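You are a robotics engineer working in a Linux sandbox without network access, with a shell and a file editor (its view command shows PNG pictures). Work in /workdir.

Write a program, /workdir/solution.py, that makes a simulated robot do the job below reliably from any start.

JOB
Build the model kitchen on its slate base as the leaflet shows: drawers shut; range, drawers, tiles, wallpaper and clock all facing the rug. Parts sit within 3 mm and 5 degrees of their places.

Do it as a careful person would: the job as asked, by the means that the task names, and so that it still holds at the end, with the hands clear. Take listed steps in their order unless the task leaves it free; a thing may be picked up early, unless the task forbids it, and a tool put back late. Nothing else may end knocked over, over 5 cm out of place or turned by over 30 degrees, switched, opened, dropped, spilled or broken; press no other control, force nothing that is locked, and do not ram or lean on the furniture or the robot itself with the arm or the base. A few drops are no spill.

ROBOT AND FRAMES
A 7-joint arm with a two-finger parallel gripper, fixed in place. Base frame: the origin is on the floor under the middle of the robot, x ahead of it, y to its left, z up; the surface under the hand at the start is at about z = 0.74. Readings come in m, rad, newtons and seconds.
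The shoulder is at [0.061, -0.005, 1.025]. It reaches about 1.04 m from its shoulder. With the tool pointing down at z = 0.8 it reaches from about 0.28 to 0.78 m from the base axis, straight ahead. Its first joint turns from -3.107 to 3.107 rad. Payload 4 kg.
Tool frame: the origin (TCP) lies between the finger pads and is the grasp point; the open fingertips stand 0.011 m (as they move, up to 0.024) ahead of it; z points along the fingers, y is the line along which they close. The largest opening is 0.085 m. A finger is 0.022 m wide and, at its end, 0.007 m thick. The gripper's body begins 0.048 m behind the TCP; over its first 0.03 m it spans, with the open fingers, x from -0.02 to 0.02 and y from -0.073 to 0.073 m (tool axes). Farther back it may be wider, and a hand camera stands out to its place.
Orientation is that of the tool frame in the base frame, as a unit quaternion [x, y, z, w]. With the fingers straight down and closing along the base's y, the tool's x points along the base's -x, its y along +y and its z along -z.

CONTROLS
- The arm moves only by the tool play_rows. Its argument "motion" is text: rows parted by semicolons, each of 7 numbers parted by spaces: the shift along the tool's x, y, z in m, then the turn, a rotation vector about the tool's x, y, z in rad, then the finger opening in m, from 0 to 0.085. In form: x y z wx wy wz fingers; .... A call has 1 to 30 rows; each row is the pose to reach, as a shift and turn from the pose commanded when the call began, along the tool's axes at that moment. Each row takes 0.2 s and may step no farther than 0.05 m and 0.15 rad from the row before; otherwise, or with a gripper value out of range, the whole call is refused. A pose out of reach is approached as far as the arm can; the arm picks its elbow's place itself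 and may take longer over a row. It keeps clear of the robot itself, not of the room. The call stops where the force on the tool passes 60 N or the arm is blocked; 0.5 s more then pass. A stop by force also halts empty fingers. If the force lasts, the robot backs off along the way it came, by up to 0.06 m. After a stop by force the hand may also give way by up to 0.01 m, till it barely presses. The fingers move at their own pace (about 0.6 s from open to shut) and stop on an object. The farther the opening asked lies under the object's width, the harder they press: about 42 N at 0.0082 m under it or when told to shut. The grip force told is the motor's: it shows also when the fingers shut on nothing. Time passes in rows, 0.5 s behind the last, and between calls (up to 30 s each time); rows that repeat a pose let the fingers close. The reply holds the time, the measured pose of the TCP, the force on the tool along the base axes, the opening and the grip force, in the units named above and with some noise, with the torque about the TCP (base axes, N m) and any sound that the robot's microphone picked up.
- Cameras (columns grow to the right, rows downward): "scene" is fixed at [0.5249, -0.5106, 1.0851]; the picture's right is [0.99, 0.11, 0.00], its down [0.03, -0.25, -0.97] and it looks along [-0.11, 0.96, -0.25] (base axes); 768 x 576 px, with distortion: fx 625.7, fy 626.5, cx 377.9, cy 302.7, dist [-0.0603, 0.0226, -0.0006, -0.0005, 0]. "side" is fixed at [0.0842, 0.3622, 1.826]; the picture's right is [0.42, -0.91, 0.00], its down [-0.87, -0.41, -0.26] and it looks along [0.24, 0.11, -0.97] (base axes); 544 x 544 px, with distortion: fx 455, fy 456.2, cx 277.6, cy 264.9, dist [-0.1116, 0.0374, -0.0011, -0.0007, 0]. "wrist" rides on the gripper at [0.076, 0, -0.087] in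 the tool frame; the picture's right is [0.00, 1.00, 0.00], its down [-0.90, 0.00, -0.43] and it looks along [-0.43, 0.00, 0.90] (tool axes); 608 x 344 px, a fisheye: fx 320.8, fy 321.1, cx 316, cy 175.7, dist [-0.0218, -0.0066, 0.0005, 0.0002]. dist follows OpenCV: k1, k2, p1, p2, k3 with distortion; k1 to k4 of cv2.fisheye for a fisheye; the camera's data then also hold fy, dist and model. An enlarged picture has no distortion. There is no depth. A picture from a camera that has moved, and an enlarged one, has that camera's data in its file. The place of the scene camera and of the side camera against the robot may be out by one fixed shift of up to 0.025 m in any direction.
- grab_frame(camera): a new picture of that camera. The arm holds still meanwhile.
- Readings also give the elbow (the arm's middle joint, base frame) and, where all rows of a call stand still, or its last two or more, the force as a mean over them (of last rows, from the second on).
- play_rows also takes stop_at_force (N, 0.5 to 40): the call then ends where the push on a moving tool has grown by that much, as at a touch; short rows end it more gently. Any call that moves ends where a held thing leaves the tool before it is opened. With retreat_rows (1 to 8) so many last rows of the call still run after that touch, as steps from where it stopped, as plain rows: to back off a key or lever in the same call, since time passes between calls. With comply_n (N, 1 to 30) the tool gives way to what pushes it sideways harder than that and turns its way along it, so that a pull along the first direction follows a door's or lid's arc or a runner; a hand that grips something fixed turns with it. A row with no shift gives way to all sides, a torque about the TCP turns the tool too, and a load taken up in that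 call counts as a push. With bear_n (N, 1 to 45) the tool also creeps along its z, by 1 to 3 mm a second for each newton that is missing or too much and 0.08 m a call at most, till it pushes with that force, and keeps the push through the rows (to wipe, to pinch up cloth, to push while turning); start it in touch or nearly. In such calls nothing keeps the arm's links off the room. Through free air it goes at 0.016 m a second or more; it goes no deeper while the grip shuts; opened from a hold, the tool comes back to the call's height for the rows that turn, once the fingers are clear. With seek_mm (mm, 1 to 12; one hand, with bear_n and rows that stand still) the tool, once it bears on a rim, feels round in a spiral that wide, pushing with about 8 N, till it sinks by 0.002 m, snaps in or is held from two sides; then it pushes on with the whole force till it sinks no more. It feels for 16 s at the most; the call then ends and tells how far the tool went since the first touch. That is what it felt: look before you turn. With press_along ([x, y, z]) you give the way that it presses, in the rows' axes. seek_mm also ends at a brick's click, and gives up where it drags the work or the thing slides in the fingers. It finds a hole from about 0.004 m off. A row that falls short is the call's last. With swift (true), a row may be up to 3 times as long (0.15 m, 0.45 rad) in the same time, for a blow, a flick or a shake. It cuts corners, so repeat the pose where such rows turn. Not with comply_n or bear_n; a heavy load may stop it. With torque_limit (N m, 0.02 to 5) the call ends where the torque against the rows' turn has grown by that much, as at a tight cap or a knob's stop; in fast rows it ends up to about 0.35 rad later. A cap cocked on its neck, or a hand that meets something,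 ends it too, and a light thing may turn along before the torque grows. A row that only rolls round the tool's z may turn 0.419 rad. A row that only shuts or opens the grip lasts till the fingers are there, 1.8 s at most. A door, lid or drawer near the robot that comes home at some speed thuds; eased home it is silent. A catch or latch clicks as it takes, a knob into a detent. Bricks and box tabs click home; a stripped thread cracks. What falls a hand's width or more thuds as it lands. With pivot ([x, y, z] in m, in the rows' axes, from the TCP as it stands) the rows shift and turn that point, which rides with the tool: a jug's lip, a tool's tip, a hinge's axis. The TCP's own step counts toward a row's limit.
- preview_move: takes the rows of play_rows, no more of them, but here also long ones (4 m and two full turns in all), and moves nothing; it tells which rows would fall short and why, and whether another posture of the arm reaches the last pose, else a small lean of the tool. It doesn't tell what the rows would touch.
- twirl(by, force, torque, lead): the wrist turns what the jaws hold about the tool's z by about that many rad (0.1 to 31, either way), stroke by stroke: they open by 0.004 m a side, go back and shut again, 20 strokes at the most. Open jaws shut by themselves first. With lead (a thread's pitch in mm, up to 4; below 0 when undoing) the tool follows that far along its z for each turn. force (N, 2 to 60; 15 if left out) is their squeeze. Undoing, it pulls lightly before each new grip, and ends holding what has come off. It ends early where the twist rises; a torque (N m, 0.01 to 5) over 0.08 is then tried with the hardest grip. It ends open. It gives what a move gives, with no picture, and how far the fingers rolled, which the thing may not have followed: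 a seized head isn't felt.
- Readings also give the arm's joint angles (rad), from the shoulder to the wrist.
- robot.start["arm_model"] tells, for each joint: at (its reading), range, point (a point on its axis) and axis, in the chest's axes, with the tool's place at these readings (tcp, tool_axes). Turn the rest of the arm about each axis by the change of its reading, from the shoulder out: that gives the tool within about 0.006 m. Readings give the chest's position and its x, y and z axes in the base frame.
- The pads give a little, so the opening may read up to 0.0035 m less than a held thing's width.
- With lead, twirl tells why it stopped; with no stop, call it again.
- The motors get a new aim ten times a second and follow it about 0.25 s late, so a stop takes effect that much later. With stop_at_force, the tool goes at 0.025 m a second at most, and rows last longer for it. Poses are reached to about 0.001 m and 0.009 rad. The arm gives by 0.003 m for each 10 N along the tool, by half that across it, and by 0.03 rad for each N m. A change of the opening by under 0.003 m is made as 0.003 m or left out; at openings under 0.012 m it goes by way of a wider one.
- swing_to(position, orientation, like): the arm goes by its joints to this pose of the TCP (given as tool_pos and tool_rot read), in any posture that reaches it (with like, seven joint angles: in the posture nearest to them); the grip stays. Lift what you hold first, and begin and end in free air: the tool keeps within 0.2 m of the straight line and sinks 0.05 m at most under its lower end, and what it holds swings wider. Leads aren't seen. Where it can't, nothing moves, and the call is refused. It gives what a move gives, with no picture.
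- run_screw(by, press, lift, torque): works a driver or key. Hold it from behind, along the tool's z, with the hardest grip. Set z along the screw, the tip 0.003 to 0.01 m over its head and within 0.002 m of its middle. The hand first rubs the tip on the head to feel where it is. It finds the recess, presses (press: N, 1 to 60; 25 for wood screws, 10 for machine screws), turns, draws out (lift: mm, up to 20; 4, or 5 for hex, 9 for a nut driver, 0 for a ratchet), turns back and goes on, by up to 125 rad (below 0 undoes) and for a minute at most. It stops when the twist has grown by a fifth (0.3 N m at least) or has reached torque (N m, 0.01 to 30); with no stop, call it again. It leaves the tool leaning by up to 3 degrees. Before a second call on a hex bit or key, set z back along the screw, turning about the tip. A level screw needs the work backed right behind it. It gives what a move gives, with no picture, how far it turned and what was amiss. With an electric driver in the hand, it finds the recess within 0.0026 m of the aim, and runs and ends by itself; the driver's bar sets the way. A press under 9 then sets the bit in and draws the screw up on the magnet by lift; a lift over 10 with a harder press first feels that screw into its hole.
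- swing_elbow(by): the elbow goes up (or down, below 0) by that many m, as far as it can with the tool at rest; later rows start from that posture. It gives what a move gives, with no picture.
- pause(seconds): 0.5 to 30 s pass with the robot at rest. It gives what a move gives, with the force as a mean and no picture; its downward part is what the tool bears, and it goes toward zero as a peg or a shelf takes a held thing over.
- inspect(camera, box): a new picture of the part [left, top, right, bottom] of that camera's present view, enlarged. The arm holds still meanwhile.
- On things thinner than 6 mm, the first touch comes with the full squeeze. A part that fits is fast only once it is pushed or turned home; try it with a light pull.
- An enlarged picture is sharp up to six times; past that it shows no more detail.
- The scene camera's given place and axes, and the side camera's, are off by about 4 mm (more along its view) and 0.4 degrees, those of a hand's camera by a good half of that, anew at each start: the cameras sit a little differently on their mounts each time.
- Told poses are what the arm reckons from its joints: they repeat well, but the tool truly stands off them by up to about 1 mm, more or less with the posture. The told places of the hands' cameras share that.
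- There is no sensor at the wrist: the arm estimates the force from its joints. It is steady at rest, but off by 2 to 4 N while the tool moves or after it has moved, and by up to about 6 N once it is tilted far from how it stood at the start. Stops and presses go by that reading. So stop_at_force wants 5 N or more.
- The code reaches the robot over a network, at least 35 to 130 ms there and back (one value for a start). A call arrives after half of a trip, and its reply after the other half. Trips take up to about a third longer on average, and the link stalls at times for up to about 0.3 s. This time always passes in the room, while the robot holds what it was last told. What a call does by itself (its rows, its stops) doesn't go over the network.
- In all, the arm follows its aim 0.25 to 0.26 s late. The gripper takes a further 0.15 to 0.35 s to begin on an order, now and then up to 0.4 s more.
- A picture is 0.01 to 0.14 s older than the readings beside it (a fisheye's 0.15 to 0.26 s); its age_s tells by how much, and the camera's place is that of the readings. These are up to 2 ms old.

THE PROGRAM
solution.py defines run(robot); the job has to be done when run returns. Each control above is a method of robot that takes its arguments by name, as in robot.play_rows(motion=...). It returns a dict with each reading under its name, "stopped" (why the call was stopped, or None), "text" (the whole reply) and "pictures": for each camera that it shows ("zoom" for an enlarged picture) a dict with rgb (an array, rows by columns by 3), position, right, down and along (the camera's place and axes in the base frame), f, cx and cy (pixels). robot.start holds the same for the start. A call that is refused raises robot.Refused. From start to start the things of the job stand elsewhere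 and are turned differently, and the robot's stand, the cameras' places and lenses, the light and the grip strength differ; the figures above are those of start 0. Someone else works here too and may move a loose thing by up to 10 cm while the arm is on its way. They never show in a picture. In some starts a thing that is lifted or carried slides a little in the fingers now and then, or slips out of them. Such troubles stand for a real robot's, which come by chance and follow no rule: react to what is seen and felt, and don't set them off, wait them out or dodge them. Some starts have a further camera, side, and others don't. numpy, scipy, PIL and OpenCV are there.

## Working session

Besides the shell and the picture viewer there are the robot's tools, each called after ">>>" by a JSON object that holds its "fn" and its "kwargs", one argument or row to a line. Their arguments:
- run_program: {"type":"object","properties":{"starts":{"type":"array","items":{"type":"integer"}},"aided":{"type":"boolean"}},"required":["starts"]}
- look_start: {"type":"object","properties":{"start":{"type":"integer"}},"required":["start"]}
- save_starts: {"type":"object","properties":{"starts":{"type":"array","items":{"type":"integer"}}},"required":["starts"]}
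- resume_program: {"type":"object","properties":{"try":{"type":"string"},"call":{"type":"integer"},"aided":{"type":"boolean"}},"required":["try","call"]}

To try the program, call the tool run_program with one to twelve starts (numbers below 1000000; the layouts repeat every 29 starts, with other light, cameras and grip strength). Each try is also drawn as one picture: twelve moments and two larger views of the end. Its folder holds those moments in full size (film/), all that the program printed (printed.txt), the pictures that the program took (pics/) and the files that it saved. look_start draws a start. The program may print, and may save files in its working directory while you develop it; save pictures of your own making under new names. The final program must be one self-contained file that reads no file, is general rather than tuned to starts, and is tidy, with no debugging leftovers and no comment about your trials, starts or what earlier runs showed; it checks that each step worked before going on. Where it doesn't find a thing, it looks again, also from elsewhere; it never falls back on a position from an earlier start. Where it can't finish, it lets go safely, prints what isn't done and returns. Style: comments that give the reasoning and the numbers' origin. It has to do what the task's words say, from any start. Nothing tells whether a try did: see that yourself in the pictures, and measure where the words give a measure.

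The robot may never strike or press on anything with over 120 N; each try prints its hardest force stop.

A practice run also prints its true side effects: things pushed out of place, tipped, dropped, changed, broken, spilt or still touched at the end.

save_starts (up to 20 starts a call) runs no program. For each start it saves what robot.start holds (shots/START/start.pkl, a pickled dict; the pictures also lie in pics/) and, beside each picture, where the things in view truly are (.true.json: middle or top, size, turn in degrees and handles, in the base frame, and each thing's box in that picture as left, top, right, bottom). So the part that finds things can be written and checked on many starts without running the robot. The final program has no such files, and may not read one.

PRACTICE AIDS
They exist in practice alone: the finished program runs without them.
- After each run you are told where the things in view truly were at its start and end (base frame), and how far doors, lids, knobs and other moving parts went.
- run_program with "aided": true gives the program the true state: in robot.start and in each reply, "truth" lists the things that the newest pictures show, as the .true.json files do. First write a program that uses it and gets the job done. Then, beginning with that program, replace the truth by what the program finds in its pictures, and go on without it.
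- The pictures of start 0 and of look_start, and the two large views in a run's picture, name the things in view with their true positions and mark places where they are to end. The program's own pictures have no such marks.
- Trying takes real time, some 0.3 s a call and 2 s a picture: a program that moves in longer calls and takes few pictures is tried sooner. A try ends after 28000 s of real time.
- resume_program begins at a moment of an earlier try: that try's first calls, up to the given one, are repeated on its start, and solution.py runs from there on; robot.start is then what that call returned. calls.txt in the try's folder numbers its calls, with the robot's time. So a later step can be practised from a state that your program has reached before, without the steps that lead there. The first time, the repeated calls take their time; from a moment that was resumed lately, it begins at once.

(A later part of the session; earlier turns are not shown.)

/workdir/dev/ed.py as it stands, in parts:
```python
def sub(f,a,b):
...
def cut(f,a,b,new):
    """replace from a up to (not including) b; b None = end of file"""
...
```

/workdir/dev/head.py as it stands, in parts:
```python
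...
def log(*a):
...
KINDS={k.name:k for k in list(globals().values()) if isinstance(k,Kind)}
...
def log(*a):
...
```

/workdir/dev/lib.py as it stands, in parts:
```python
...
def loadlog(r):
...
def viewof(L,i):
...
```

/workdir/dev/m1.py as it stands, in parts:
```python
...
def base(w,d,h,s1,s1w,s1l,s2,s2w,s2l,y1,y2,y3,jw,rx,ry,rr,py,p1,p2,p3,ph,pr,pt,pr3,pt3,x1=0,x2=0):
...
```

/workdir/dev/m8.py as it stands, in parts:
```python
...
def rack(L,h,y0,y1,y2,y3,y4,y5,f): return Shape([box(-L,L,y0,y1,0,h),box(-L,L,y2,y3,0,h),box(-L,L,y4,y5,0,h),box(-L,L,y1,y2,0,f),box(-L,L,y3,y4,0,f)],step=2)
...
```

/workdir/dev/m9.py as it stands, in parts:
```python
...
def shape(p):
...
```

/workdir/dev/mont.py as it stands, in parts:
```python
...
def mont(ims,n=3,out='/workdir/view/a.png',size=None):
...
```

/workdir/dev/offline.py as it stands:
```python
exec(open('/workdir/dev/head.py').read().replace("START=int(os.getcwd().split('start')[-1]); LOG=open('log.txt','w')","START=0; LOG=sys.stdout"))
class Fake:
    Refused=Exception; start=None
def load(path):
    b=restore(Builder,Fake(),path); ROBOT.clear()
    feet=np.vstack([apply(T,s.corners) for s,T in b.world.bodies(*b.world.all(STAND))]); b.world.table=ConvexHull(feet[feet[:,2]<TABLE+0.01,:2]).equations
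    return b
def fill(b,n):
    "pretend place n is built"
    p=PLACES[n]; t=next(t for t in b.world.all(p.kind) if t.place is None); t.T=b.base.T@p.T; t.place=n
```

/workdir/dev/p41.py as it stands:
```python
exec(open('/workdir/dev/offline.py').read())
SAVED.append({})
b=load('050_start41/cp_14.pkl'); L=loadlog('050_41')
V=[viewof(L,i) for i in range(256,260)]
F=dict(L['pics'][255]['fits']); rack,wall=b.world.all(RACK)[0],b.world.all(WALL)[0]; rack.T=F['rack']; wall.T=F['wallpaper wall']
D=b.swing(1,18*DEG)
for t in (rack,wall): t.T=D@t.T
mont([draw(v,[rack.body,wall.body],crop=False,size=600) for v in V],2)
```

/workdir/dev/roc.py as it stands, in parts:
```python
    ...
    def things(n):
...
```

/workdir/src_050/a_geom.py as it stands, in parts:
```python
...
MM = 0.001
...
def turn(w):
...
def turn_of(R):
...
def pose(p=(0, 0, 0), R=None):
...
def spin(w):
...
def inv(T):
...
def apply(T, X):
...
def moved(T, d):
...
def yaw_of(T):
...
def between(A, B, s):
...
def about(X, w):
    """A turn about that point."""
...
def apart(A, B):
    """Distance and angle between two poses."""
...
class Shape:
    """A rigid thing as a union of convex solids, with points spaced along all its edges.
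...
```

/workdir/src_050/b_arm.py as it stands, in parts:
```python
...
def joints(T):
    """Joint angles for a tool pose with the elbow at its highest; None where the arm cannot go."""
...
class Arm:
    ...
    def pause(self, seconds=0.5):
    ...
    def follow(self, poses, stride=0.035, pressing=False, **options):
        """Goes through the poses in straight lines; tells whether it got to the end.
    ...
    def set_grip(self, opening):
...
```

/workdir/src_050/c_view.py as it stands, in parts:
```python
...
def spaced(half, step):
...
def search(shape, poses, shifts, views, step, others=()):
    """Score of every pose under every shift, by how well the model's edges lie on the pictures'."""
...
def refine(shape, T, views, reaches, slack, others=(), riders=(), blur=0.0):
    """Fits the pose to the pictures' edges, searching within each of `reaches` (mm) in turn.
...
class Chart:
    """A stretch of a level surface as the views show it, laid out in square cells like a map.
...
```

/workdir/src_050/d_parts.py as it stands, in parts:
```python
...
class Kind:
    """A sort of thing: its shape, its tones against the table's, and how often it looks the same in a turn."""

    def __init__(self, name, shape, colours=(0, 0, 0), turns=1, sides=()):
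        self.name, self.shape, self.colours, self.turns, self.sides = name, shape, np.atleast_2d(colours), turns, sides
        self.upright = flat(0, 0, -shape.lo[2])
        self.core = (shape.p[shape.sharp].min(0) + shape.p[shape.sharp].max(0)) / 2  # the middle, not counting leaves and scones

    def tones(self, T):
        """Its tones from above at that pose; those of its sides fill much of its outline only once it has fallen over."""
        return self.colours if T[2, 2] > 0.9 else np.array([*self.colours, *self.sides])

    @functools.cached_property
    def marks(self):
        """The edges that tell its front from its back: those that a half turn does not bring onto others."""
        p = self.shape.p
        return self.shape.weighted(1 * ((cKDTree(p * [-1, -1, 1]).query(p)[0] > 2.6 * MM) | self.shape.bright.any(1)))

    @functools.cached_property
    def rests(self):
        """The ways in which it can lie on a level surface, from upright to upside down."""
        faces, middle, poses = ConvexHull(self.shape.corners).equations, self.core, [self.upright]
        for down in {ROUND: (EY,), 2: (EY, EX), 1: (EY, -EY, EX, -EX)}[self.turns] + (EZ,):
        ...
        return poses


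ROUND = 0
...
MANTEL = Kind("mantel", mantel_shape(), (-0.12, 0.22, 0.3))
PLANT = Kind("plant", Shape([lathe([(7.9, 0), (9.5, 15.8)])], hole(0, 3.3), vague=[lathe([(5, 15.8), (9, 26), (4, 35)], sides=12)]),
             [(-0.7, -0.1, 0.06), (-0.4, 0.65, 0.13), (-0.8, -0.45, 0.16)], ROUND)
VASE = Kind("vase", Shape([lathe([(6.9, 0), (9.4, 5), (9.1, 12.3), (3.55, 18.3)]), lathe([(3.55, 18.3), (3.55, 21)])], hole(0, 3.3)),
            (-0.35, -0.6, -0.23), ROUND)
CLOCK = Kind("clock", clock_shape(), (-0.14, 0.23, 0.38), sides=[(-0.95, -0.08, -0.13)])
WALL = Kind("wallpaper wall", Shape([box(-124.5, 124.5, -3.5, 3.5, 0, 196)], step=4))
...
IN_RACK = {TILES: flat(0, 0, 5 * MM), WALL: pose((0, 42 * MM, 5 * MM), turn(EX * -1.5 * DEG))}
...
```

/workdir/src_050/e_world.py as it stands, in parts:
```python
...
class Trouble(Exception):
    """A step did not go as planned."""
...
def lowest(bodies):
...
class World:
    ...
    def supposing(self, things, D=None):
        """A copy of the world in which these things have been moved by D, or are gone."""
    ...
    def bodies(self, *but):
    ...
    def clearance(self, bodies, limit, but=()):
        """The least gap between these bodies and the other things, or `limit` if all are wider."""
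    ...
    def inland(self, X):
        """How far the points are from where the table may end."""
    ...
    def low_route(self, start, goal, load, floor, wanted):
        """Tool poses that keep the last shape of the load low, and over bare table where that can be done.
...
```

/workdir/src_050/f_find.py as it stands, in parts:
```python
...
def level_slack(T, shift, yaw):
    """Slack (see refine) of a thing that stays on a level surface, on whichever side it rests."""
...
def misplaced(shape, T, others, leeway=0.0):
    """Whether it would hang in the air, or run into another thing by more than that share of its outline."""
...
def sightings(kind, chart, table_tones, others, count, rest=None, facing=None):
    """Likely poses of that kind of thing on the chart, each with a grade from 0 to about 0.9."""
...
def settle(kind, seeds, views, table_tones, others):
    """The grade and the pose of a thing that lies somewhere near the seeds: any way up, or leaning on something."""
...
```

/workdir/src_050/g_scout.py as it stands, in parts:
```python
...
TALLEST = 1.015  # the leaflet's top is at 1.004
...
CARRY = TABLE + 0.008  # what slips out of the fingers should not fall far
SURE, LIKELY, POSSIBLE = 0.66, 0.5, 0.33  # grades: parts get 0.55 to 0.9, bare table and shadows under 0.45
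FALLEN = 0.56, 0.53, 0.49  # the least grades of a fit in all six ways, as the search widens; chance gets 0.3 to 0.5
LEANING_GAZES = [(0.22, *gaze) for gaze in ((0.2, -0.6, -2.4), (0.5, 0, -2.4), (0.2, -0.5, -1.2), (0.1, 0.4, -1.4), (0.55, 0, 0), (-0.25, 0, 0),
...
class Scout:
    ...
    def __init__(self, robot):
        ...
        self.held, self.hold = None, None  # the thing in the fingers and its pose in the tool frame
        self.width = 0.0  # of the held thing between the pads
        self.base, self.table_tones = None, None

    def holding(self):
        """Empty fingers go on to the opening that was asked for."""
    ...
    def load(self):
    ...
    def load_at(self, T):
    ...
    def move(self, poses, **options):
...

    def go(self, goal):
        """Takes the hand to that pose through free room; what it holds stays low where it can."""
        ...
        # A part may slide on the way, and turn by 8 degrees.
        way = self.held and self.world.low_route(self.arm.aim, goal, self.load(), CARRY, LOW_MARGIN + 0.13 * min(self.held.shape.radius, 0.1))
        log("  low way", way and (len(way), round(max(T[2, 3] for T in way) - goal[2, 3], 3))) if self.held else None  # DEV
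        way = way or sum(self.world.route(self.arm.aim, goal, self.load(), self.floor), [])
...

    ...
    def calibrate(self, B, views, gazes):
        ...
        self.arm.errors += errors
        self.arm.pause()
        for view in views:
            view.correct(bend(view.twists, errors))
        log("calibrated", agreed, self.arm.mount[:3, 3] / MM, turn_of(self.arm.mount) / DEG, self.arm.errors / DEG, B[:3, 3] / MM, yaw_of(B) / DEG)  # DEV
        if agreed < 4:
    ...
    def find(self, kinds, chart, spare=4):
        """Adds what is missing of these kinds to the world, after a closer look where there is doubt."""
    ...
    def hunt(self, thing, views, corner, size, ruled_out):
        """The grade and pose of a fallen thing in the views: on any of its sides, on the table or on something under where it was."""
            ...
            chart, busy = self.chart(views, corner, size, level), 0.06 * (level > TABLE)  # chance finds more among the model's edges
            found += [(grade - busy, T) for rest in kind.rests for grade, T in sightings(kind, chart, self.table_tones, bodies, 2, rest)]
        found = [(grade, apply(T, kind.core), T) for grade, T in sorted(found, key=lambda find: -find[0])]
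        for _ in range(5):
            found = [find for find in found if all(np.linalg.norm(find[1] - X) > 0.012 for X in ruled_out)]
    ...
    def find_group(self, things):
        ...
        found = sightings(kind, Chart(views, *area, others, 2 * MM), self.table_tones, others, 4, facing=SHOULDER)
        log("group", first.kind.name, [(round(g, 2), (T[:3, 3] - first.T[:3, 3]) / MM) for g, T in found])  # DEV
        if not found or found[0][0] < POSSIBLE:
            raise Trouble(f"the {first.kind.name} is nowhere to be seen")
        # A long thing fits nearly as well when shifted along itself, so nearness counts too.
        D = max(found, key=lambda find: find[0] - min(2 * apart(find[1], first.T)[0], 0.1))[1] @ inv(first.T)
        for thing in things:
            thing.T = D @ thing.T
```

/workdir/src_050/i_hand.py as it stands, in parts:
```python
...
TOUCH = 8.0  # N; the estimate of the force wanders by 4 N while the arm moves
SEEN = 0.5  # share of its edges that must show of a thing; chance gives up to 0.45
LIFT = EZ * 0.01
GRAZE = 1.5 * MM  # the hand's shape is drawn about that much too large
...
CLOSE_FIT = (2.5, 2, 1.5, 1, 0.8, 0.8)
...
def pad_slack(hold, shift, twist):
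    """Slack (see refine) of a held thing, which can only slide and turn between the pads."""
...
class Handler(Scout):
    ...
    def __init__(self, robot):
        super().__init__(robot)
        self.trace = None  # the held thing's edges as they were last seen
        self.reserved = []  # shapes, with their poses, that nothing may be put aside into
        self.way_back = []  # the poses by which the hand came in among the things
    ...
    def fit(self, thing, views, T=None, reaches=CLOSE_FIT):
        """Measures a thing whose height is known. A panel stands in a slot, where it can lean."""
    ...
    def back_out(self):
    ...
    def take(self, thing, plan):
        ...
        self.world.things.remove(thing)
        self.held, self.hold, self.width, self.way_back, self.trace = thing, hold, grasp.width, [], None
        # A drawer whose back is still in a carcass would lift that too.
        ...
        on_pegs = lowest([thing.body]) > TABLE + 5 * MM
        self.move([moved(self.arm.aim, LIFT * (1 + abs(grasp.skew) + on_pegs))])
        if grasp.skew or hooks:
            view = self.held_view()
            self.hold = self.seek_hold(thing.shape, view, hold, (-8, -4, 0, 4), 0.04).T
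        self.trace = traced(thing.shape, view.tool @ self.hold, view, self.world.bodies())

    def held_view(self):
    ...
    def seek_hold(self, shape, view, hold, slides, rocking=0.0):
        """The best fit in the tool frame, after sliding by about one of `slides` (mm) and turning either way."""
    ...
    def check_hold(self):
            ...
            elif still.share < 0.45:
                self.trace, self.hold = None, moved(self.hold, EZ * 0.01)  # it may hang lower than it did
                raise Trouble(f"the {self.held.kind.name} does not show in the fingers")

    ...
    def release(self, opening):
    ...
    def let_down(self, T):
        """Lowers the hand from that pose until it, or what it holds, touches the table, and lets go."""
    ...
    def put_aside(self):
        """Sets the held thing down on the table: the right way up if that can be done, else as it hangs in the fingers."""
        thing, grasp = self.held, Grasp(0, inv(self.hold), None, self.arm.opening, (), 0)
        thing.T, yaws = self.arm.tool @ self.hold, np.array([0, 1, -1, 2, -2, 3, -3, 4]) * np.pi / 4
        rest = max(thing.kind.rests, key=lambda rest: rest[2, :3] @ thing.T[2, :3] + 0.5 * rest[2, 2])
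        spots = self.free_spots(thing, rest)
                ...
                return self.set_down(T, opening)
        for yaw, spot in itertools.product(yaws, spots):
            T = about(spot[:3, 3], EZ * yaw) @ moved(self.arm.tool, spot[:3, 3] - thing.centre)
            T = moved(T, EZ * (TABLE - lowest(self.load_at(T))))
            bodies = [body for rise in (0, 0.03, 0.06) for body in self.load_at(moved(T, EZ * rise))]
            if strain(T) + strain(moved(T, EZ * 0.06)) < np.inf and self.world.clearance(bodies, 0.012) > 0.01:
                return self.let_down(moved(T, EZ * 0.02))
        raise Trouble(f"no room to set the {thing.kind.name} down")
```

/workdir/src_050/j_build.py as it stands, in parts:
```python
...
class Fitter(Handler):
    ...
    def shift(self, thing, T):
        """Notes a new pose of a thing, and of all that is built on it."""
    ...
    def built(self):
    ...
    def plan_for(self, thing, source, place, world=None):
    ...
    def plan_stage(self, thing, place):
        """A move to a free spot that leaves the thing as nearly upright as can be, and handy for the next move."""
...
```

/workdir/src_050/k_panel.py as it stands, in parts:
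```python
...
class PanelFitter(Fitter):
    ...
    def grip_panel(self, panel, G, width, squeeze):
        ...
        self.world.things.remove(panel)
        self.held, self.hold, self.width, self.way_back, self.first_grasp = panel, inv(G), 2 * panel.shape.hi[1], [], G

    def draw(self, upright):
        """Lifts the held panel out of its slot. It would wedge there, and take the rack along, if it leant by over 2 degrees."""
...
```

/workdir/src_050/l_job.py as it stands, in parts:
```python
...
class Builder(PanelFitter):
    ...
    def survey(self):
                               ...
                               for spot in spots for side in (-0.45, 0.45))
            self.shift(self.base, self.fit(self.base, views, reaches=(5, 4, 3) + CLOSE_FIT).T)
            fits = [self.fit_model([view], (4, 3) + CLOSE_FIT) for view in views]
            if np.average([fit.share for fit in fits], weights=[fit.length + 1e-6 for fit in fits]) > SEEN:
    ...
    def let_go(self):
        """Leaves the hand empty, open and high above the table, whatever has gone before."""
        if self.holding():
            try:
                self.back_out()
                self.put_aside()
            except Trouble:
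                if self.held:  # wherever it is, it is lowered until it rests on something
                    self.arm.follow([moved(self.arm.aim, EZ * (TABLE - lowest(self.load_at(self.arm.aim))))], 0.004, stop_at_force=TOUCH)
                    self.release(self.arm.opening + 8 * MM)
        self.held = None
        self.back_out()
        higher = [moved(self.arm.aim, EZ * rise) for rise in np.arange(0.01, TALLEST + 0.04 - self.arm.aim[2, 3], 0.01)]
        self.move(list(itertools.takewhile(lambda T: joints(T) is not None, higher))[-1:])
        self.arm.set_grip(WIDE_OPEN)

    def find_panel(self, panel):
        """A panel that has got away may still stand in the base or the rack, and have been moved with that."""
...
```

```bash
cd /workdir; cat > /tmp/e1.py <<'EOF'
exec(open('/workdir/dev/ed.py').read())
# 1 group finding
sub('g_scout.py','''        log("group", first.kind.name, [(round(g, 2), (T[:3, 3] - first.T[:3, 3]) / MM) for g, T in found])  # DEV
        if not found or found[0][0] < POSSIBLE:
            raise Trouble(f"the {first.kind.name} is nowhere to be seen")
        # A long thing fits nearly as well when shifted along itself, so nearness counts too.
        D = max(found, key=lambda find: find[0] - min(2 * apart(find[1], first.T)[0], 0.1))[1] @ inv(first.T)
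        for thing in things:
            thing.T = D @ thing.T
''','''        fit = max((self.locate(things, views, T) for T in [first.T] + [T for _, T in found]), key=lambda fit: fit.share)
        log("group", first.kind.name, [round(g, 2) for g, T in found], round(fit.share, 2), (fit.T - first.T)[:3, 3] / MM)  # DEV
        if fit.share < SEEN:
            raise Trouble(f"the {first.kind.name} is nowhere to be seen")
        D = fit.T @ inv(first.T)
        for thing in things:
            thing.T = D @ thing.T

    def locate(self, things, views, T):
        """Fits the first thing from about that pose. Being long, it fits half as well when shifted along itself, so its ends are searched for."""
        first, fits = things[0], []
        for reaches in ((9, 7, 5, 4, 3, 2, 1.5), (4, 3, 2, 1.5, 1.5)):
            others = self.world.supposing(things[1:], T @ inv(first.T)).bodies(first)
            fits.append(refine(first.shape, T, views, reaches, level_slack(T, 8 * MM, 0.08), others, blur=BLUR))
            shifts = np.outer(spaced(0.06, 2 * MM), fits[0].T[:3, 0])
            T = moved(fits[0].T, shifts[search(first.shape, [fits[0].T], shifts, views, 2 * MM, others).argmax()])
        return max(fits, key=lambda fit: fit.share)
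''')
sub('i_hand.py','''SEEN = 0.5  # share of its edges that must show of a thing; chance gives up to 0.45
''','')
sub('g_scout.py','''FALLEN = 0.56''','''SEEN = 0.5  # share of its edges that must show of a thing; chance gives up to 0.45
FALLEN = 0.56''')
sub('l_job.py','''            self.shift(self.base, self.fit(self.base, views, reaches=(5, 4, 3) + CLOSE_FIT).T)
''','''            self.shift(self.base, self.locate([self.base, *built], views, self.base.T).T)
            self.shift(self.base, self.fit(self.base, views).T)
''')
EOF
python3 /tmp/e1.py; cat >> dev/p41.py <<'EOF'
others=b.world.bodies(rack,wall); X=rack.centre
solids = [apply(inv(rack.T) @ thing.T, solid) / MM for thing in (rack,wall) for solid in thing.shape.solids]
kind = Kind("group", Shape(solids, rack.shape.paint, 6), FULL_RACK.colours)
found = sightings(kind, Chart(V, pose((X[0] - 0.27, X[1] - 0.27, TABLE)), (0.54, 0.54), others, 2 * MM), b.table_tones, others, 4, facing=SHOULDER)
for T in [rack.T]+[T for _,T in found]:
    t0=time.time(); f=b.locate([rack,wall],V,T); print(round(f.share,2),f.length,(f.T-rack.T)[:3,3]/MM,yaw_of(f.T@inv(rack.T))/DEG,time.time()-t0)
b=load('050_start51/cp_5.pkl'); L=loadlog('050_51'); V=[viewof(L,i) for i in range(136,142)]
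t0=time.time(); f=b.locate([b.base,*b.built()],V,b.base.T); print(f.share,(inv(b.base.T)@f.T)[:3,3]/MM,yaw_of(f.T@inv(b.base.T))/DEG,time.time()-t0)
EOF
python3 dev/p41.py
```

```text
0.74 3.493712718564205 [-3.19 -5.81  0.  ] 5.376804695685175 0.15104341506958008
0.26 3.514097281213618 [-11.37  -8.81  -0.  ] -1.8478298926871142 0.15076231956481934
0.3 4.224223392597567 [29.68 20.25 -0.  ] 5.3485386813613305 0.16912245750427246
0.17 2.0722072061430588 [125.59 212.77  -0.  ] 11.920630257563179 0.09210467338562012
0.9158029084204633 [-14.16  -2.24   0.  ] -3.06721819002541 0.9171249866485596
```

```bash
cd /workdir; cat src/m_run.py; cat src/h_grasp.py | sed -n 1,75p; cat > dev/skw.py <<'EOF'
exec(open('/workdir/dev/offline.py').read())
import re
for run in sorted(glob.glob('runs/04[6-8]_*'))+sorted(glob.glob('runs/050_*')):
    run=os.path.basename(run); txt=open(f'runs/{run}/log.txt').read().split('\n'); L=None
    for n,l in enumerate(txt):
        m=re.search(r'stage (\S+).*\] (-?\d+) \[',l)
        if not m or int(m.group(2))==0: continue
        k=next((j for j in range(n,min(n+14,len(txt))) if 'gripped' in txt[j]),None)
        if k is None: continue
        i=int(re.search(r'fit#(\d+)',txt[k-1]).group(1))+1
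        L=L or loadlog(run)
        try: name,T=L['pics'][i]['fits'][0]
        except Exception: continue
        v=viewof(L,i); sh=KINDS[name].shape; hold=inv(v.tool)@T
        slack=pad_slack(hold,2*MM,0.04)+0.04*np.r_[0.02*np.abs(hold[1,:3]),np.abs(hold[0,:3])]
        f0=refine(sh,T,[v],(0.4,),slack)
        t0=time.time(); best=None
        for sl in (-8,-4,0,4,8,12):
            for tw in np.arange(-35,36,3.5):
                f=refine(sh,v.tool@moved(spin(EY*tw*DEG)@hold,EZ*sl*MM),[v],(2,1.5,1,.6,.4,.4),slack)
                if best is None or f.share>best.share: best=f
        D=inv(v.tool)@best.T@inv(hold)
        print(run,i,name,m.group(2),txt[k].split('gripped')[1][:11],f'{f0.share:.2f} -> {best.share:.2f}',D[:3,3]/MM,turn_of(D)/DEG,f'{time.time()-t0:.1f}s','STOP' if any('STOP' in x or 'TROUBLE' in x for x in txt[k:k+12]) else '')
EOF
python3 dev/skw.py
```

```text
def run(robot):
    builder = Builder(robot)
    try:
        builder.take_stock()
        builder.build_all()
        print("The kitchen is built, and all its parts were measured in their places.")
    except Exception as trouble:  # whatever it is, the hand still has to let go
        undone = [place.kind.name for number, place in enumerate(PLACES) if not builder.part_at(number)]
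        print(f"Not finished: {trouble}. Not built in: {', '.join(undone) or 'nothing, but the last check failed'}.")
    try:
        builder.let_go()
    except (Trouble, robot.Refused) as trouble:
        print(f"The hand could not be taken clear: {trouble}.")


# ---------------------------------------------------------------- choosing a grasp

TIP_CLEARANCE = 1.8 * MM  # over what a part stands on; the tool truly stands up to 1 mm off its told pose
SKEWS = np.arange(-32, 33, 4) * DEG  # for things that the hand reaches only when it leans across the pads
PAD_WIDTH, PAD_LENGTH, PAD_THICKNESS = 22 * MM, 37.5 * MM, 7 * MM


class Grasp(NamedTuple):
    cost: float
    G: np.ndarray  # the tool's pose in the part's frame
    axis: np.ndarray  # the part's axis that the pads close along
    width: float
    openings: tuple  # to come with, the roomiest first
    skew: float  # of the pads against the faces; the part turns by that once it is free to


def grasps(kind, ups, skews=(0,), pinches=None, hover=0.0):
    """Ways to take a part that keep the fingertips off what it stands on.

    `ups` are the part's axes that point up, in turn; with the last one it hovers by that much.
    """
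    found = []
    for number, (axis, block) in enumerate(pinches or PINCHES[kind]):
        lo, hi = block.min(0) * MM, block.max(0) * MM
        middle, width = (lo + hi) / 2, (hi - lo) @ axis
        faces, flanks = (np.array(list(itertools.product(*(np.linspace(a, b, 2 if k else n) for a, b, k in zip(low, hi, axis))))) - middle
                         for low, n in ((lo, 5), (lo * [1, 1, 0], 25)))  # the flanks go on down to the part's foot
        for pitch, skew in itertools.product(np.arange(-180, 180, 5) * DEG, skews):
            z = turn(axis * pitch) @ -(EY if axis[2] else EZ)
            R = np.c_[np.cross(axis, z), axis, z] @ turn(EX * skew)
            lean = max(np.arccos(np.clip(-R[:, 2] @ up, -1, 1)) for up in ups)
            if lean > 61 * DEG:
                continue
            x, _, z = (faces @ R).T
            _, y, along = (flanks @ R).T
            y = y[along < z.max() + 4 * MM]
            # A skewed hand dips one fingertip the deeper the wider it opens, so it opens only just enough.
            openings = tuple(min(w, WIDE_OPEN) for w in (np.ptp(y) + np.array([0.012, 0.006]) if skew else width + np.array([0.02, 0.009])))
            aside = np.arange(-12, 13) * MM
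            depth = np.full(len(aside), z.max() + 3 * MM)
            for up in ups:
                ux, uy, uz = up @ R
                room = middle @ up - (kind.shape.corners @ up).min() - TIP_CLEARANCE - PAD_WIDTH / 2 * abs(ux) + hover * (up is ups[-1])
                depth = np.minimum(depth, (room + aside * ux - (openings[-1] / 2 + PAD_THICKNESS) * abs(uy)) / -uz)
            inside = np.minimum(PAD_WIDTH / 2 - np.abs(x - aside[:, None]), depth[:, None] - z)
            inside = np.clip(np.minimum(inside, PAD_LENGTH + z - depth[:, None]) / (3 * MM), 0, 1)
            cover = np.minimum(*(inside[:, faces @ axis * side > 0].mean(1) for side in (1, -1)))
            k = np.argmax(cover - 2 * np.abs(aside))
            if cover[k] > (0.3 if kind is VASE else 0.15):  # the pads' edges would squeeze out a bulb
                G = pose(middle + R @ [aside[k], (y.min() + y.max()) / 2, depth[k] - fingertip(width)], R)
                cost = 0.6 * lean + 0.5 * (1 - cover[k]) + 0.12 * min(number, 3) + 2 * abs(skew)
                found += [Grasp(cost, G @ spin(EZ * flip), axis, width, openings, -skew if flip else skew) for flip in (0, np.pi)]
    return sorted(found, key=lambda grasp: grasp.cost)


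def alike(kind, T):
    """The poses in which the thing looks just as it does in this one."""
    return [T @ spin(EZ * a) for a in np.linspace(0, 2 * np.pi, (kind.turns or 24) if abs(T[2, 2]) > 0.9 else 1, endpoint=False)]


def strain(T):
    """How near the arm is to its limits there; infinite beyond them."""
    q = joints(T)
    if q is None:
        return np.inf
    beyond = np.maximum([q[0] - MAST, 0.2 - q[1], 0.7 - q[3], 0.5 - q[5], abs(q[6]) - 2.6], 0)
    return 0.05 * abs(q[6]) + beyond @ [0.5, 1, 0.5, 1, 0.5]


class Plan(NamedTuple):
    cost: float
    grasp: Grasp
    source: np.ndarray  # the part's pose, turned to suit the grasp if it looks the same that way
046_start1 201 range 12  52.8 50.7  0.67 -> 0.74 [-0.4  -0.78  2.41] [-1.98  0.15  0.18] 1.6s 
046_start12 267 mantel 16  20.0 19.8  0.80 -> 0.81 [ 3.56 -0.29  1.79] [-0.83  0.19 -0.32] 1.4s STOP
046_start5 382 range 24  56.1 50.7  0.70 -> 0.67 [-0.36 -0.09 -0.25] [ 0.02 -0.28  0.1 ] 0.8s STOP
046_start9 207 range 28  60.9 50.7  0.26 -> 0.58 [-0.25  1.39  0.14] [1.23 0.04 0.18] 1.5s STOP
048_start24 152 drawer -8  56.0 54.6  0.53 -> 0.59 [ 1.38 -1.07 -6.41] [-1.18 36.95  1.34] 1.7s 
048_start25 272 mantel 4  19.5 19.8  0.87 -> 0.88 [ 0.04 -0.17 -0.22] [-1.05 -0.06 -0.02] 1.4s 
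048_start25 565 vase -4  18.8 18.8  0.69 -> 0.69 [-0.28  0.08  0.61] [ 0.16 -0.67  0.16] 1.2s 
048_start25 604 vase 12  19.1 18.8  0.69 -> 0.68 [ 0.05  0.04 -0.13] [0.08 0.15 0.16] 1.2s 
048_start4 323 mantel 8  19.5 19.8  0.77 -> 0.81 [ 1.66 -1.5  -1.19] [-5.97 -0.09  1.05] 1.3s 
050_start25 278 mantel 4  19.5 19.8  0.83 -> 0.84 [ 0.03 -0.16 -0.08] [-0.91  0.07  0.  ] 1.4s 
050_start34 195 range -24  58.5 50.8  0.49 -> 0.51 [ 0.53  1.5  -5.84] [0.78 0.78 0.37] 1.4s STOP
050_start42 42 carcass -28  52.4 47.0  0.56 -> 0.56 [ 0.02  0.   -0.06] [0.1  0.31 0.1 ] 1.9s STOP
050_start45 180 range -8  51.3 50.8  0.74 -> 0.75 [0.15 0.15 0.66] [ 0.4   0.8  -0.11] 1.5s 
```

```bash
cd /workdir; cat > dev/skw2.py <<'EOF'
exec(open('/workdir/dev/offline.py').read())
ims=[]
for run,i in (('046_5',382),('046_9',207),('050_34',195),('050_42',42),('050_38',188)):
    L=loadlog(run)
    if run=='050_38':
        txt=open(L['dir']+'/log.txt').read().split('\n'); n=next(n for n,l in enumerate(txt) if 'stage range' in l); print('\n'.join(x[:150] for x in txt[n+6:n+16])); continue
    print(run,[round(L['pics'][k]['opening']/MM,1) for k in range(i-1,i+4)])
    name,T0=L['pics'][i-1]['fits'][-1]; v0=viewof(L,i-1); H0=inv(v0.tool)@T0
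    v=viewof(L,i); sh=KINDS[name].shape; name,T=L['pics'][i]['fits'][0]; hold=inv(v.tool)@T
    print('  before->logged',turn_of(hold@inv(H0))/DEG,(hold-H0)[:3,3]/MM)
    best=[]
    for s in np.linspace(0,1,7):
        U=between(H0,hold,s)
        for sl in (-8,-4,0,4,8,12):
            for tw in (-20,-15,-10,-5,0,5,10,15,20):
                f=refine(sh,v.tool@moved(spin(EY*tw*DEG)@U,EZ*sl*MM),[v],(4,3,2,1.5,1,.6,.4,.4),(4*MM,)*3+(.08,)*3)
                best.append(f)
    f=max(best,key=lambda f:f.share); H=inv(v.tool)@f.T
    print('  best',round(f.share,2),round(f.length,3),'from before',turn_of(H@inv(H0))/DEG,'from logged',turn_of(H@inv(hold))/DEG,(apply(H,sh.middle)-apply(hold,sh.middle))/MM)
    ims.append(draw(v,[(sh,f.T)],crop=False,size=600))
mont(ims,2)
EOF
python3 dev/skw2.py
```

```text
046_5 [75.2, 52.4, 51.3, 85.1, 85.1]
  before->logged [24.23 14.98 -2.38] [  7.68 -10.4  -20.07]
  best 0.75 0.237 from before [19.81  2.31  1.57] from logged [ -4.28 -13.14   1.78] [ 1.01  0.63 25.74]
046_9 [81.9, 55.6, 51.1, 51.1, 50.8]
  before->logged [28.04 -0.6   0.73] [  0.76 -18.36   5.93]
  best 0.77 0.252 from before [16.7  -1.22 -0.35] from logged [-11.34  -0.4   -1.26] [-1.64  1.77 12.66]
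050_34 [75.1, 53.2, 52.0, 51.2, 50.8]
  before->logged [-23.42  14.69   3.8 ] [13.23 19.25  9.12]
  best 0.78 0.289 from before [-13.46  -1.38   0.99] from logged [ 10.21 -16.09  -0.8 ] [-4.1  -6.55  7.38]
050_42 [74.5, 52.4, 52.4, 52.4, 59.1]
  before->logged [-28.67  -2.94  -0.01] [-2.21 18.23  5.94]
  best 0.76 0.337 from before [-20.28 -13.06   3.47] from logged [ 8.17 -8.88  6.06] [-2.6  -1.75 -3.28]
[1218]   fit#190 range 0.86 1167 [ 0.03  0.07 -0.  ] -0.0 
[1222]   fit#191 range 0.80 445 [-0.02 -0.26 -0.  ] -0.0 
[1222]   fit#191 range 0.83 1611 [-0.01 -0.05 -0.  ] -0.0 
[1224]   gripped 59.2 50.8 36.5 [-2.51 -2.34  4.6 ]
[1225]   short None [0.   0.01] [-2.8 -4.3  2.7]
[1226] STOP [1.288, 1.258, 0.384, 0.565, -0.48, 0.874, -1.164] [ 1.2   1.25  0.    0.57 -0.04  0.82 -1.31] [ 1.21  0.85  0.81  0.02 -0.5  -1.34] (np.f
[1226] TROUBLE the arm stopped (short of its aim)
[1227] let down range
[1227]   low way (60, np.float64(0.208))
[1234]   REPLY out of reach, approached as far as the arm can row 1
```

View /workdir/view/a.png

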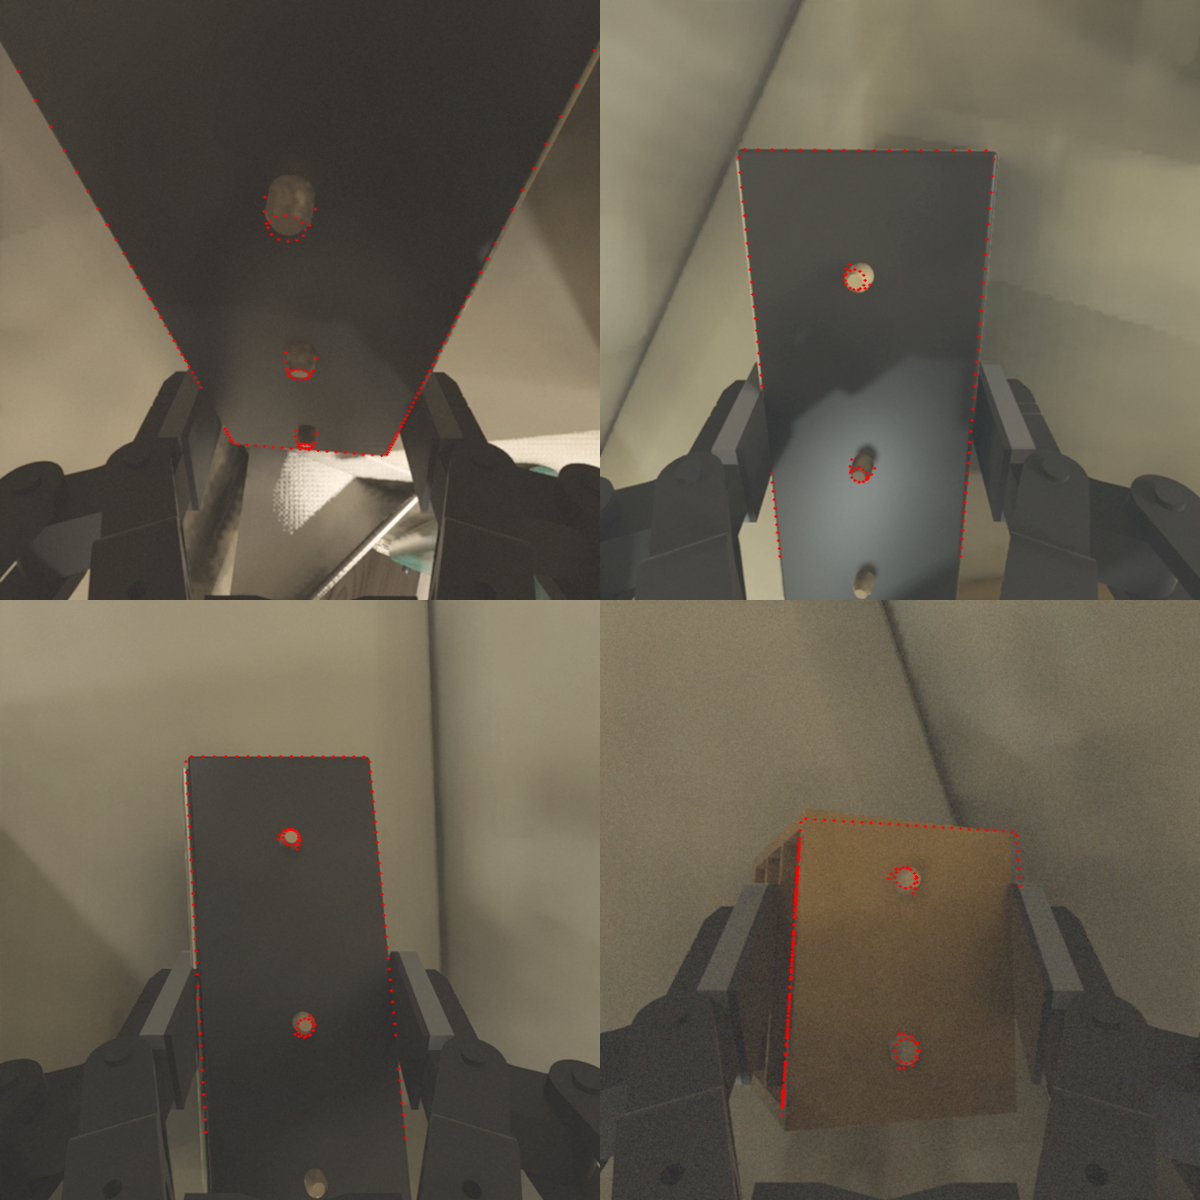

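```bash
cd /workdir; cat > /tmp/e2.py <<'EOF'
exec(open('/workdir/dev/ed.py').read())
sub('g_scout.py','''fit = max((self.locate(things, views, T) for T in [first.T] + [T for _, T in found]), key=lambda fit: fit.share)''',
'''seeds = [T @ spin(EZ * yaw * DEG) for T in [first.T] + [T for _, T in found] for yaw in (0, 7, -7)]
        fit = max((self.locate(things, views, T) for T in seeds), key=lambda fit: fit.share)''')
sub('g_scout.py','''        self.width = 0.0  # of the held thing between the pads
''','''        self.width = 0.0  # of the held thing between the pads
        self.trace = None  # its edges as they were last seen; None once it may have swung out of that pose
''')
sub('i_hand.py','''        self.trace = None  # the held thing's edges as they were last seen
''','')
sub('g_scout.py','''SURE, LIKELY''','''SWAY = 0.03  # how much farther a part may stick out once it has swung between the pads
SURE, LIKELY''')
sub('g_scout.py','''        way = self.held and self.world.low_route(self.arm.aim, goal, self.load(), CARRY, LOW_MARGIN + 0.13 * min(self.held.shape.radius, 0.1))
''','''        sway = 0 if self.trace else SWAY
        way = self.held and self.world.low_route(self.arm.aim, goal, self.load(), CARRY + sway,
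                                                 LOW_MARGIN + sway + 0.13 * min(self.held.shape.radius, 0.1))
''')
sub('g_scout.py','''    def go(self, goal):''','''    def climb(self, height):
        """Goes straight up by that much, or as far as the arm reaches without getting nearer to things."""
        room = self.world.clearance(self.load_at(self.arm.aim), 3 * MM) - MM
        way = [moved(self.arm.aim, EZ * rise) for rise in np.arange(0.01, height + MM, 0.01)]
        way = itertools.takewhile(lambda T: joints(T) is not None and self.world.clearance(self.load_at(T), 3 * MM) > room, way)
        self.arm.follow(list(way)[-1:])

    def go(self, goal):''')
sub('k_panel.py','''        self.held, self.hold, self.width, self.way_back, self.first_grasp = panel, inv(G), 2 * panel.shape.hi[1], [], G
''','''        self.held, self.hold, self.width, self.trace = panel, inv(G), 2 * panel.shape.hi[1], panel.shape
        self.way_back, self.first_grasp = [], G
''')
sub('i_hand.py','''self.way_back, self.trace = thing, hold, grasp.width, [], None''','''self.way_back, self.trace = thing, hold, grasp.width, [], thing.shape''')
sub('i_hand.py','''        self.move([moved(self.arm.aim, LIFT * (1 + abs(grasp.skew) + on_pegs))])
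        if grasp.skew or hooks:
            view = self.held_view()
            self.hold = self.seek_hold(thing.shape, view, hold, (-8, -4, 0, 4), 0.04).T
''','''        self.move([moved(self.arm.aim, LIFT * (1 + 2 * abs(grasp.skew) + on_pegs))], pressing=bool(grasp.skew))
        if grasp.skew or hooks:
            view = self.held_view()
            fit = self.seek_hold(thing.shape, view, hold, (-8, -4, 0, 4), 0.04)
            log("  turned", round(fit.share, 2), round(self.arm.opening / MM, 1))  # DEV
            # A heavy part turns flat against the pads only as it is brought upright. Until then it is taken to be as planned.
            if fit.share < 0.6 or self.arm.opening > grasp.width + MM:
                return
            self.hold = fit.T
''')
sub('i_hand.py','''                self.trace, self.hold = None, moved(self.hold, EZ * 0.01)  # it may hang lower than it did
''','''                self.trace = None
''')
sub('i_hand.py','''        thing.T, yaws = self.arm.tool @ self.hold, np.array([0, 1, -1, 2, -2, 3, -3, 4]) * np.pi / 4
''','''        if not self.trace:
            self.climb(SWAY)
        thing.T, yaws = self.arm.tool @ self.hold, np.array([0, 1, -1, 2, -2, 3, -3, 4]) * np.pi / 4
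''')
sub('i_hand.py','''        for yaw, spot in itertools.product(yaws, spots):
            T = about(spot[:3, 3], EZ * yaw) @ moved(self.arm.tool, spot[:3, 3] - thing.centre)
''','''        here = [pose(thing.centre)] * int(self.world.inland(thing.centre) > thing.shape.radius)
        for yaw, spot in itertools.product(yaws, here + spots):
            T = about(spot[:3, 3], EZ * yaw) @ moved(self.arm.tool, spot[:3, 3] - thing.centre)
''')
sub('i_hand.py','''                return self.let_down(moved(T, EZ * 0.02))''','''                return self.let_down(moved(T, EZ * (0.01 + SWAY)))''')
sub('l_job.py','''        self.arm.pause()
        if self.held and not self.holding():''','''        self.arm.pause()
        if self.held and self.arm.stop and self.held.kind not in IN_RACK:  # it has met something, so it is not where it was thought to be
            self.trace = None
        if self.held and not self.holding():''')
cut('l_job.py','''        if self.holding():
            try:''','''    def find_panel''','''        if self.holding():
            with contextlib.suppress(Trouble):
                self.back_out()
                self.put_aside()
        if self.holding():  # wherever it is, it is lowered until it rests on something
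            self.arm.follow([moved(self.arm.aim, EZ * (TABLE - lowest(self.load_at(self.arm.aim))))], 0.004, stop_at_force=TOUCH)
            self.release(self.arm.opening + 8 * MM)
        self.held = None
        with contextlib.suppress(Trouble):
            self.back_out()
        self.climb(TALLEST + 0.04 - self.arm.aim[2, 3])
        self.arm.set_grip(WIDE_OPEN)

''')
# fallen things
sub('g_scout.py','''            found += [(grade - busy, T) for rest in kind.rests for grade, T in sightings(kind, chart, self.table_tones, bodies, 2, rest)]
        found = [(grade, apply(T, kind.core), T) for grade, T in sorted(found, key=lambda find: -find[0])]
''','''            found += [(grade - busy, T) for rest in kind.rests for grade, T in sightings(kind, chart, self.table_tones, bodies, 3, rest)]
            below = moved(thing.T, EZ * (level - lowest([thing.body])))
            found += [(0.42, below)] * (not misplaced(shape, below, bodies, 0.4))
        # Most things come to rest within a few centimetres of where they fell.
        found = [(grade + max(0.08 - np.linalg.norm((X - thing.centre)[:2]), 0), X, T) for grade, T in found for X in [apply(T, kind.core)]]
        found.sort(key=lambda find: -find[0])
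''')
sub('d_parts.py','''its tones against the table's, and how often it looks the same in a turn."""

    def __init__(self, name, shape, colours=(0, 0, 0), turns=1, sides=()):
        self.name, self.shape, self.colours, self.turns, self.sides = name, shape, np.atleast_2d(colours), turns, sides
''','''its tones against the table's, and how often it looks the same in a turn."""

    def __init__(self, name, shape, colours=(0, 0, 0), turns=1, lying=None):
        self.name, self.shape, self.colours, self.turns = name, shape, np.atleast_2d(colours), turns
        self.lying = self.colours if lying is None else np.array(lying)  # its tones once it has fallen over
''')
sub('d_parts.py','''        """Its tones from above at that pose; those of its sides fill much of its outline only once it has fallen over."""
        return self.colours if T[2, 2] > 0.9 else np.array([*self.colours, *self.sides])
''','''        return self.colours if T[2, 2] > 0.9 else self.lying
''')
sub('d_parts.py','''[(-0.7, -0.1, 0.06), (-0.4, 0.65, 0.13), (-0.8, -0.45, 0.16)], ROUND)''','''[(-0.7, -0.1, 0.06), POT, LEAVES], ROUND, [POT, LEAVES])''')
sub('d_parts.py','''PLANT = Kind(''','''POT, LEAVES, BRASS, DIAL = (-0.4, 0.65, 0.13), (-0.8, -0.45, 0.16), (-0.14, 0.23, 0.38), (-0.95, -0.08, -0.13)
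PLANT = Kind(''')
sub('d_parts.py','''(-0.14, 0.23, 0.38), sides=[(-0.95, -0.08, -0.13)])''','''BRASS, lying=[BRASS, DIAL])''')
EOF
python3 /tmp/e2.py; grep -n "^import" src/*.py src/0_head.txt; grep -n "\.sides\|sides=\[" src/*.py
```

```text
src/a_geom.py:1:import collections
src/a_geom.py:2:import copy
src/a_geom.py:3:import functools
src/a_geom.py:4:import itertools
src/a_geom.py:7:import cv2
src/a_geom.py:8:import numpy as np
```

```bash
cd /workdir; sed -i 's/^import collections$/import collections\nimport contextlib/' src/a_geom.py; cat > dev/p47.py <<'EOF'
exec(open('/workdir/dev/offline.py').read())
SAVED.append({})
b=load('050_start47/cp_15.pkl'); L=loadlog('050_47')
pl=b.world.all(PLANT)[0]; b.world.things.remove(pl)
V=[viewof(L,i) for i in (271,272,273)]
X=apply(b.base.T,np.array([-68.55,65.43,159.37])*MM); half=0.06+PLANT.shape.radius
pl.T=pose(X-PLANT.shape.middle)
area=(pose((X[0]-half,X[1]-half,TABLE)),(2*half,2*half))
bodies=b.world.bodies()
def verify(kind,seeds):
    print('verify',[np.round(apply(inv(b.base.T),T[:3,3])/MM) for T in seeds]); return settle(kind,seeds,V,b.table_tones,bodies)
b.verify=verify
g,T=b.hunt(pl,V,*area,[]); print(g,T[2,:3])
pl.T=T; b.world.things.append(pl)
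t0=time.time(); p=b.plan_for(pl,pl.T,PLACES[16]); print(p and (p.cost,p.grasp.G[:3,2]),time.time()-t0)
t0=time.time(); p=b.plan_stage(pl,PLACES[16]); print(p and (p.cost,p.grasp.G[:3,2],p.grasp.skew),time.time()-t0)
EOF
python3 dev/p47.py; dev/l.sh 050_start25 170 | awk -F'[][]' '$2>=1820 && $2<=1876' | cut -c1-120;  dev/l.sh 050_start38 170 | awk -F'[][]' '$2>=1635 && $2<=1690' | cut -c1-120
```

```text
verify [array([-69.,  65., 142.])]
 hunt#1 plant 0.58 -> 0.05 [-67.58  44.7  142.5 ] up [ 0.   -0.93 -0.37]
verify [array([-69.,  65.,   0.]), array([-66.,  64.,   0.])]
 hunt#1 plant 0.50 -> 0.47 [-65.97  64.13  17.46] up [ 0.   -0.24  0.97]
verify [array([-50., -31.,   8.]), array([-25., -30.,   0.])]
 hunt#1 plant 0.40 -> 0.50 [-32.26 -30.49   9.59] up [-0.   -0.99  0.1 ]
verify [array([-1., 17., 76.]), array([14., 10., 84.]), array([ -2.,  18., 111.])]
 hunt#1 plant 0.39 -> 0.00 [-1.45 17.25 93.7 ] up [-0.  0.  1.]
verify [array([-25., -30.,   0.])]
 hunt#1 plant 0.39 -> 0.48 [-25.13 -28.94  17.62] up [-0.   -0.09  1.  ]
0.5011107849014035 [-0.   -0.99  0.1 ]
None 0.5652222633361816
None 15.1687912940979
[1822]   held#318 0.45
[1822] SLID 0.83 [-0.15  0.04 -2.63] [ 0.01  0.01 -0.  ]
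[1824]   fit#319 mantel 0.84 753 [-0.25  0.16  0.  ] -0.0 
[1826]   held#320 0.81
[1827]   fit#321 mantel 0.82 1414 [ 0.1  -0.03  0.  ] -0.0 
[1829]   held#322 0.81
[1830]   fit#323 mantel 0.82 2056 [ 0.01 -0.02  0.  ] -0.0 
[1833]   feel [0. 0. 0.] [0.16 0.48 2.9 ] [-0.21 -1.05  1.81]
[1836]   feel [1.21 0.7  0.  ] [0.42 2.52 2.8 ] [ 0.1  -3.32  3.4 ]
[1839]   feel [-1.21 -0.7   0.  ] [-0.72 -0.59  2.79] [ 0.58 -2.07  3.21]
[1842]   feel [0.  1.4 0. ] [-0.98  1.47  3.  ] [ 0.66 -2.55  1.93]
[1845]   feel [-0.  -1.4  0. ] [ 0.98 -0.73  3.  ] [-0.41 -1.14  5.48]
[1848]   feel [-1.21  0.7   0.  ] [-1.18  0.13  2.8 ] [-0.52 -0.92  3.92]
[1851]   feel [ 1.21 -0.7   0.  ] [1.42 1.71 5.3 ] [-0.76 -0.43  6.68]
[1851] TROUBLE the vase does not go into its place
[1854] let down vase
[1854]   low way (43, (0.156))
[1875] TROUBLE the vase has been let down as it hung
[1639]   held#261 0.41
[1639] SLID 0.86 [-0.71 -0.02 -3.01] [ 0.01  1.26 -0.01]
[1641]   model#262 0.84 2043 [0.36 0.13 0.  ] 0.0
[1643]   held#263 0.87
[1644]   model#264 0.79 3774 [-0.09 -0.08  0.  ] -0.0
[1646]   held#265 0.84
[1647]   model#266 0.81 5510 [-0.1  -0.05 -0.  ] -0.0
[1650]   feel [0. 0. 0.] [-0.39 -0.36  3.72] [-4.14 -2.71  7.49]
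[1653]   feel [1.21 0.7  0.  ] [-1.08 -0.54  3.63] [-4.95 -3.95  8.11]
[1656]   feel [-1.21 -0.7   0.  ] [ 1.18 -0.61  3.52] [-3.36 -2.08  6.7 ]
[1659]   feel [0.  1.4 0. ] [-0.85 -1.21  3.72] [-4.13 -3.34  8.31]
[1662]   feel [-0.  -1.4  0. ] [0.4  0.06 3.52] [-3.28 -1.58  7.05]
[1665]   feel [-1.21  0.7   0.  ] [ 0.27 -1.75  3.73] [-4.43 -4.72  6.69]
[1668]   feel [ 1.21 -0.7   0.  ] [-0.28  0.04  3.52] [-6.2 -4.   7.9]
[1668] TROUBLE the hotplate lid does not go into its place
[1671] let down hotplate lid
[1671]   low way (34, (0.104))
[1688] TROUBLE the hotplate lid has been let down as it hung
```

```bash
cd /workdir; grep -h -B1 -A12 "SLID" runs/04[6-8]_*/log.txt runs/050_*/log.txt | grep -E "SLID|feel|BUILT|lowered" | sed 's/  */ /g' | cut -c1-90 | grep -A2 -E "SLID [0-9.]+ \[ ?[-0-9.]+ [-0-9.]+ -[1-9]" | head -70; python3 dev/vv.py f 050_25:317 050_25:318 050_38:260 050_38:261
```

```text
[2727] SLID 0.82 [-0.06 0.03 -6.89] [ 0.01 -5.2 -0. ]
[2963] SLID 0.77 [ 0.09 0.09 11.25] [0.04 0.27 0.03]
[2981] feel [0. 0. 0.] [-0.35 0.87 -0.09] [ 1.65 2.06 -0.47]
--
[1607] SLID 0.79 [ 1.4 -0. -4.7] [ 0.01 -4.02 -0. ]
[610] SLID 0.83 [1.11 0.01 0.48] [ 0.04 -3.82 -0.05]
[1054] SLID 0.87 [-2.27 -0.06 8.02] [-0.01 0.57 0.05]
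--
[1780] SLID 0.88 [-0.17 -0.04 -3.69] [0.01 0.23 0. ]
[1791] feel [0. 0. 0.] [-0.3 -0.09 2.73] [ 0.13 -0.46 6.38]
[1794] feel [1.21 0.7 0. ] [-1.12 -1.9 4.32] [ 0.92 -1.43 8.86]
--
[1857] SLID 0.93 [ 0.03 -0.06 -2.84] [ 0.01 -0.03 0. ]
[1869] feel [0. 0. 0.] [ 0.01 -0.37 0.81] [ 1.92 -1.78 3.72]
[1875] BUILT 16 plant [ 0.39 0.39 -0.36] 0.1
--
[2402] SLID 0.82 [ 0.21 0.03 -1.98] [-0.01 0.78 0. ]
[2413] feel [0. 0. 0.] [-0.19 0.14 -0.16] [ 0.56 -0.38 -0.93]
[2418] BUILT 16 plant [ 0.48 -0.2 3.13] 0.0
--
[2270] SLID 0.84 [ 0.18 -0.01 -1.34] [-0.01 -0.2 0. ]
[2280] feel [0. 0. 0.] [-0.17 0.92 0.32] [-1.3 2.13 1.34]
[408] SLID 0.85 [ 0.04 -0.02 4.55] [-0.04 -0.2 0.02]
--
[1822] SLID 0.83 [-0.15 0.04 -2.63] [ 0.01 0.01 -0. ]
[1833] feel [0. 0. 0.] [0.16 0.48 2.9 ] [-0.21 -1.05 1.81]
[1836] feel [1.21 0.7 0. ] [0.42 2.52 2.8 ] [ 0.1 -3.32 3.4 ]
--
[2042] SLID 0.71 [-0.29 0.04 -2. ] [ 0.02 1.4 -0. ]
[2052] feel [0. 0. 0.] [0.33 0.51 1.25] [ 0.33 -1.2 1.62]
[2058] BUILT 18 clock [-1.57 -0.7 0. ] -0.1
--
[1346] SLID 0.68 [ 2.87 0.19 -1.28] [ 0.03 -6.82 0.12]
[1349] SLID 0.72 [ 1.47 0.33 -0.83] [ 0.09 -0.25 0.07]
[1068] SLID 0.90 [0.61 0.03 3.11] [ 0.04 -3.34 -0.1 ]
--
[1639] SLID 0.86 [-0.71 -0.02 -3.01] [ 0.01 1.26 -0.01]
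[1650] feel [0. 0. 0.] [-0.39 -0.36 3.72] [-4.14 -2.71 7.49]
[1653] feel [1.21 0.7 0. ] [-1.08 -0.54 3.63] [-4.95 -3.95 8.11]
```

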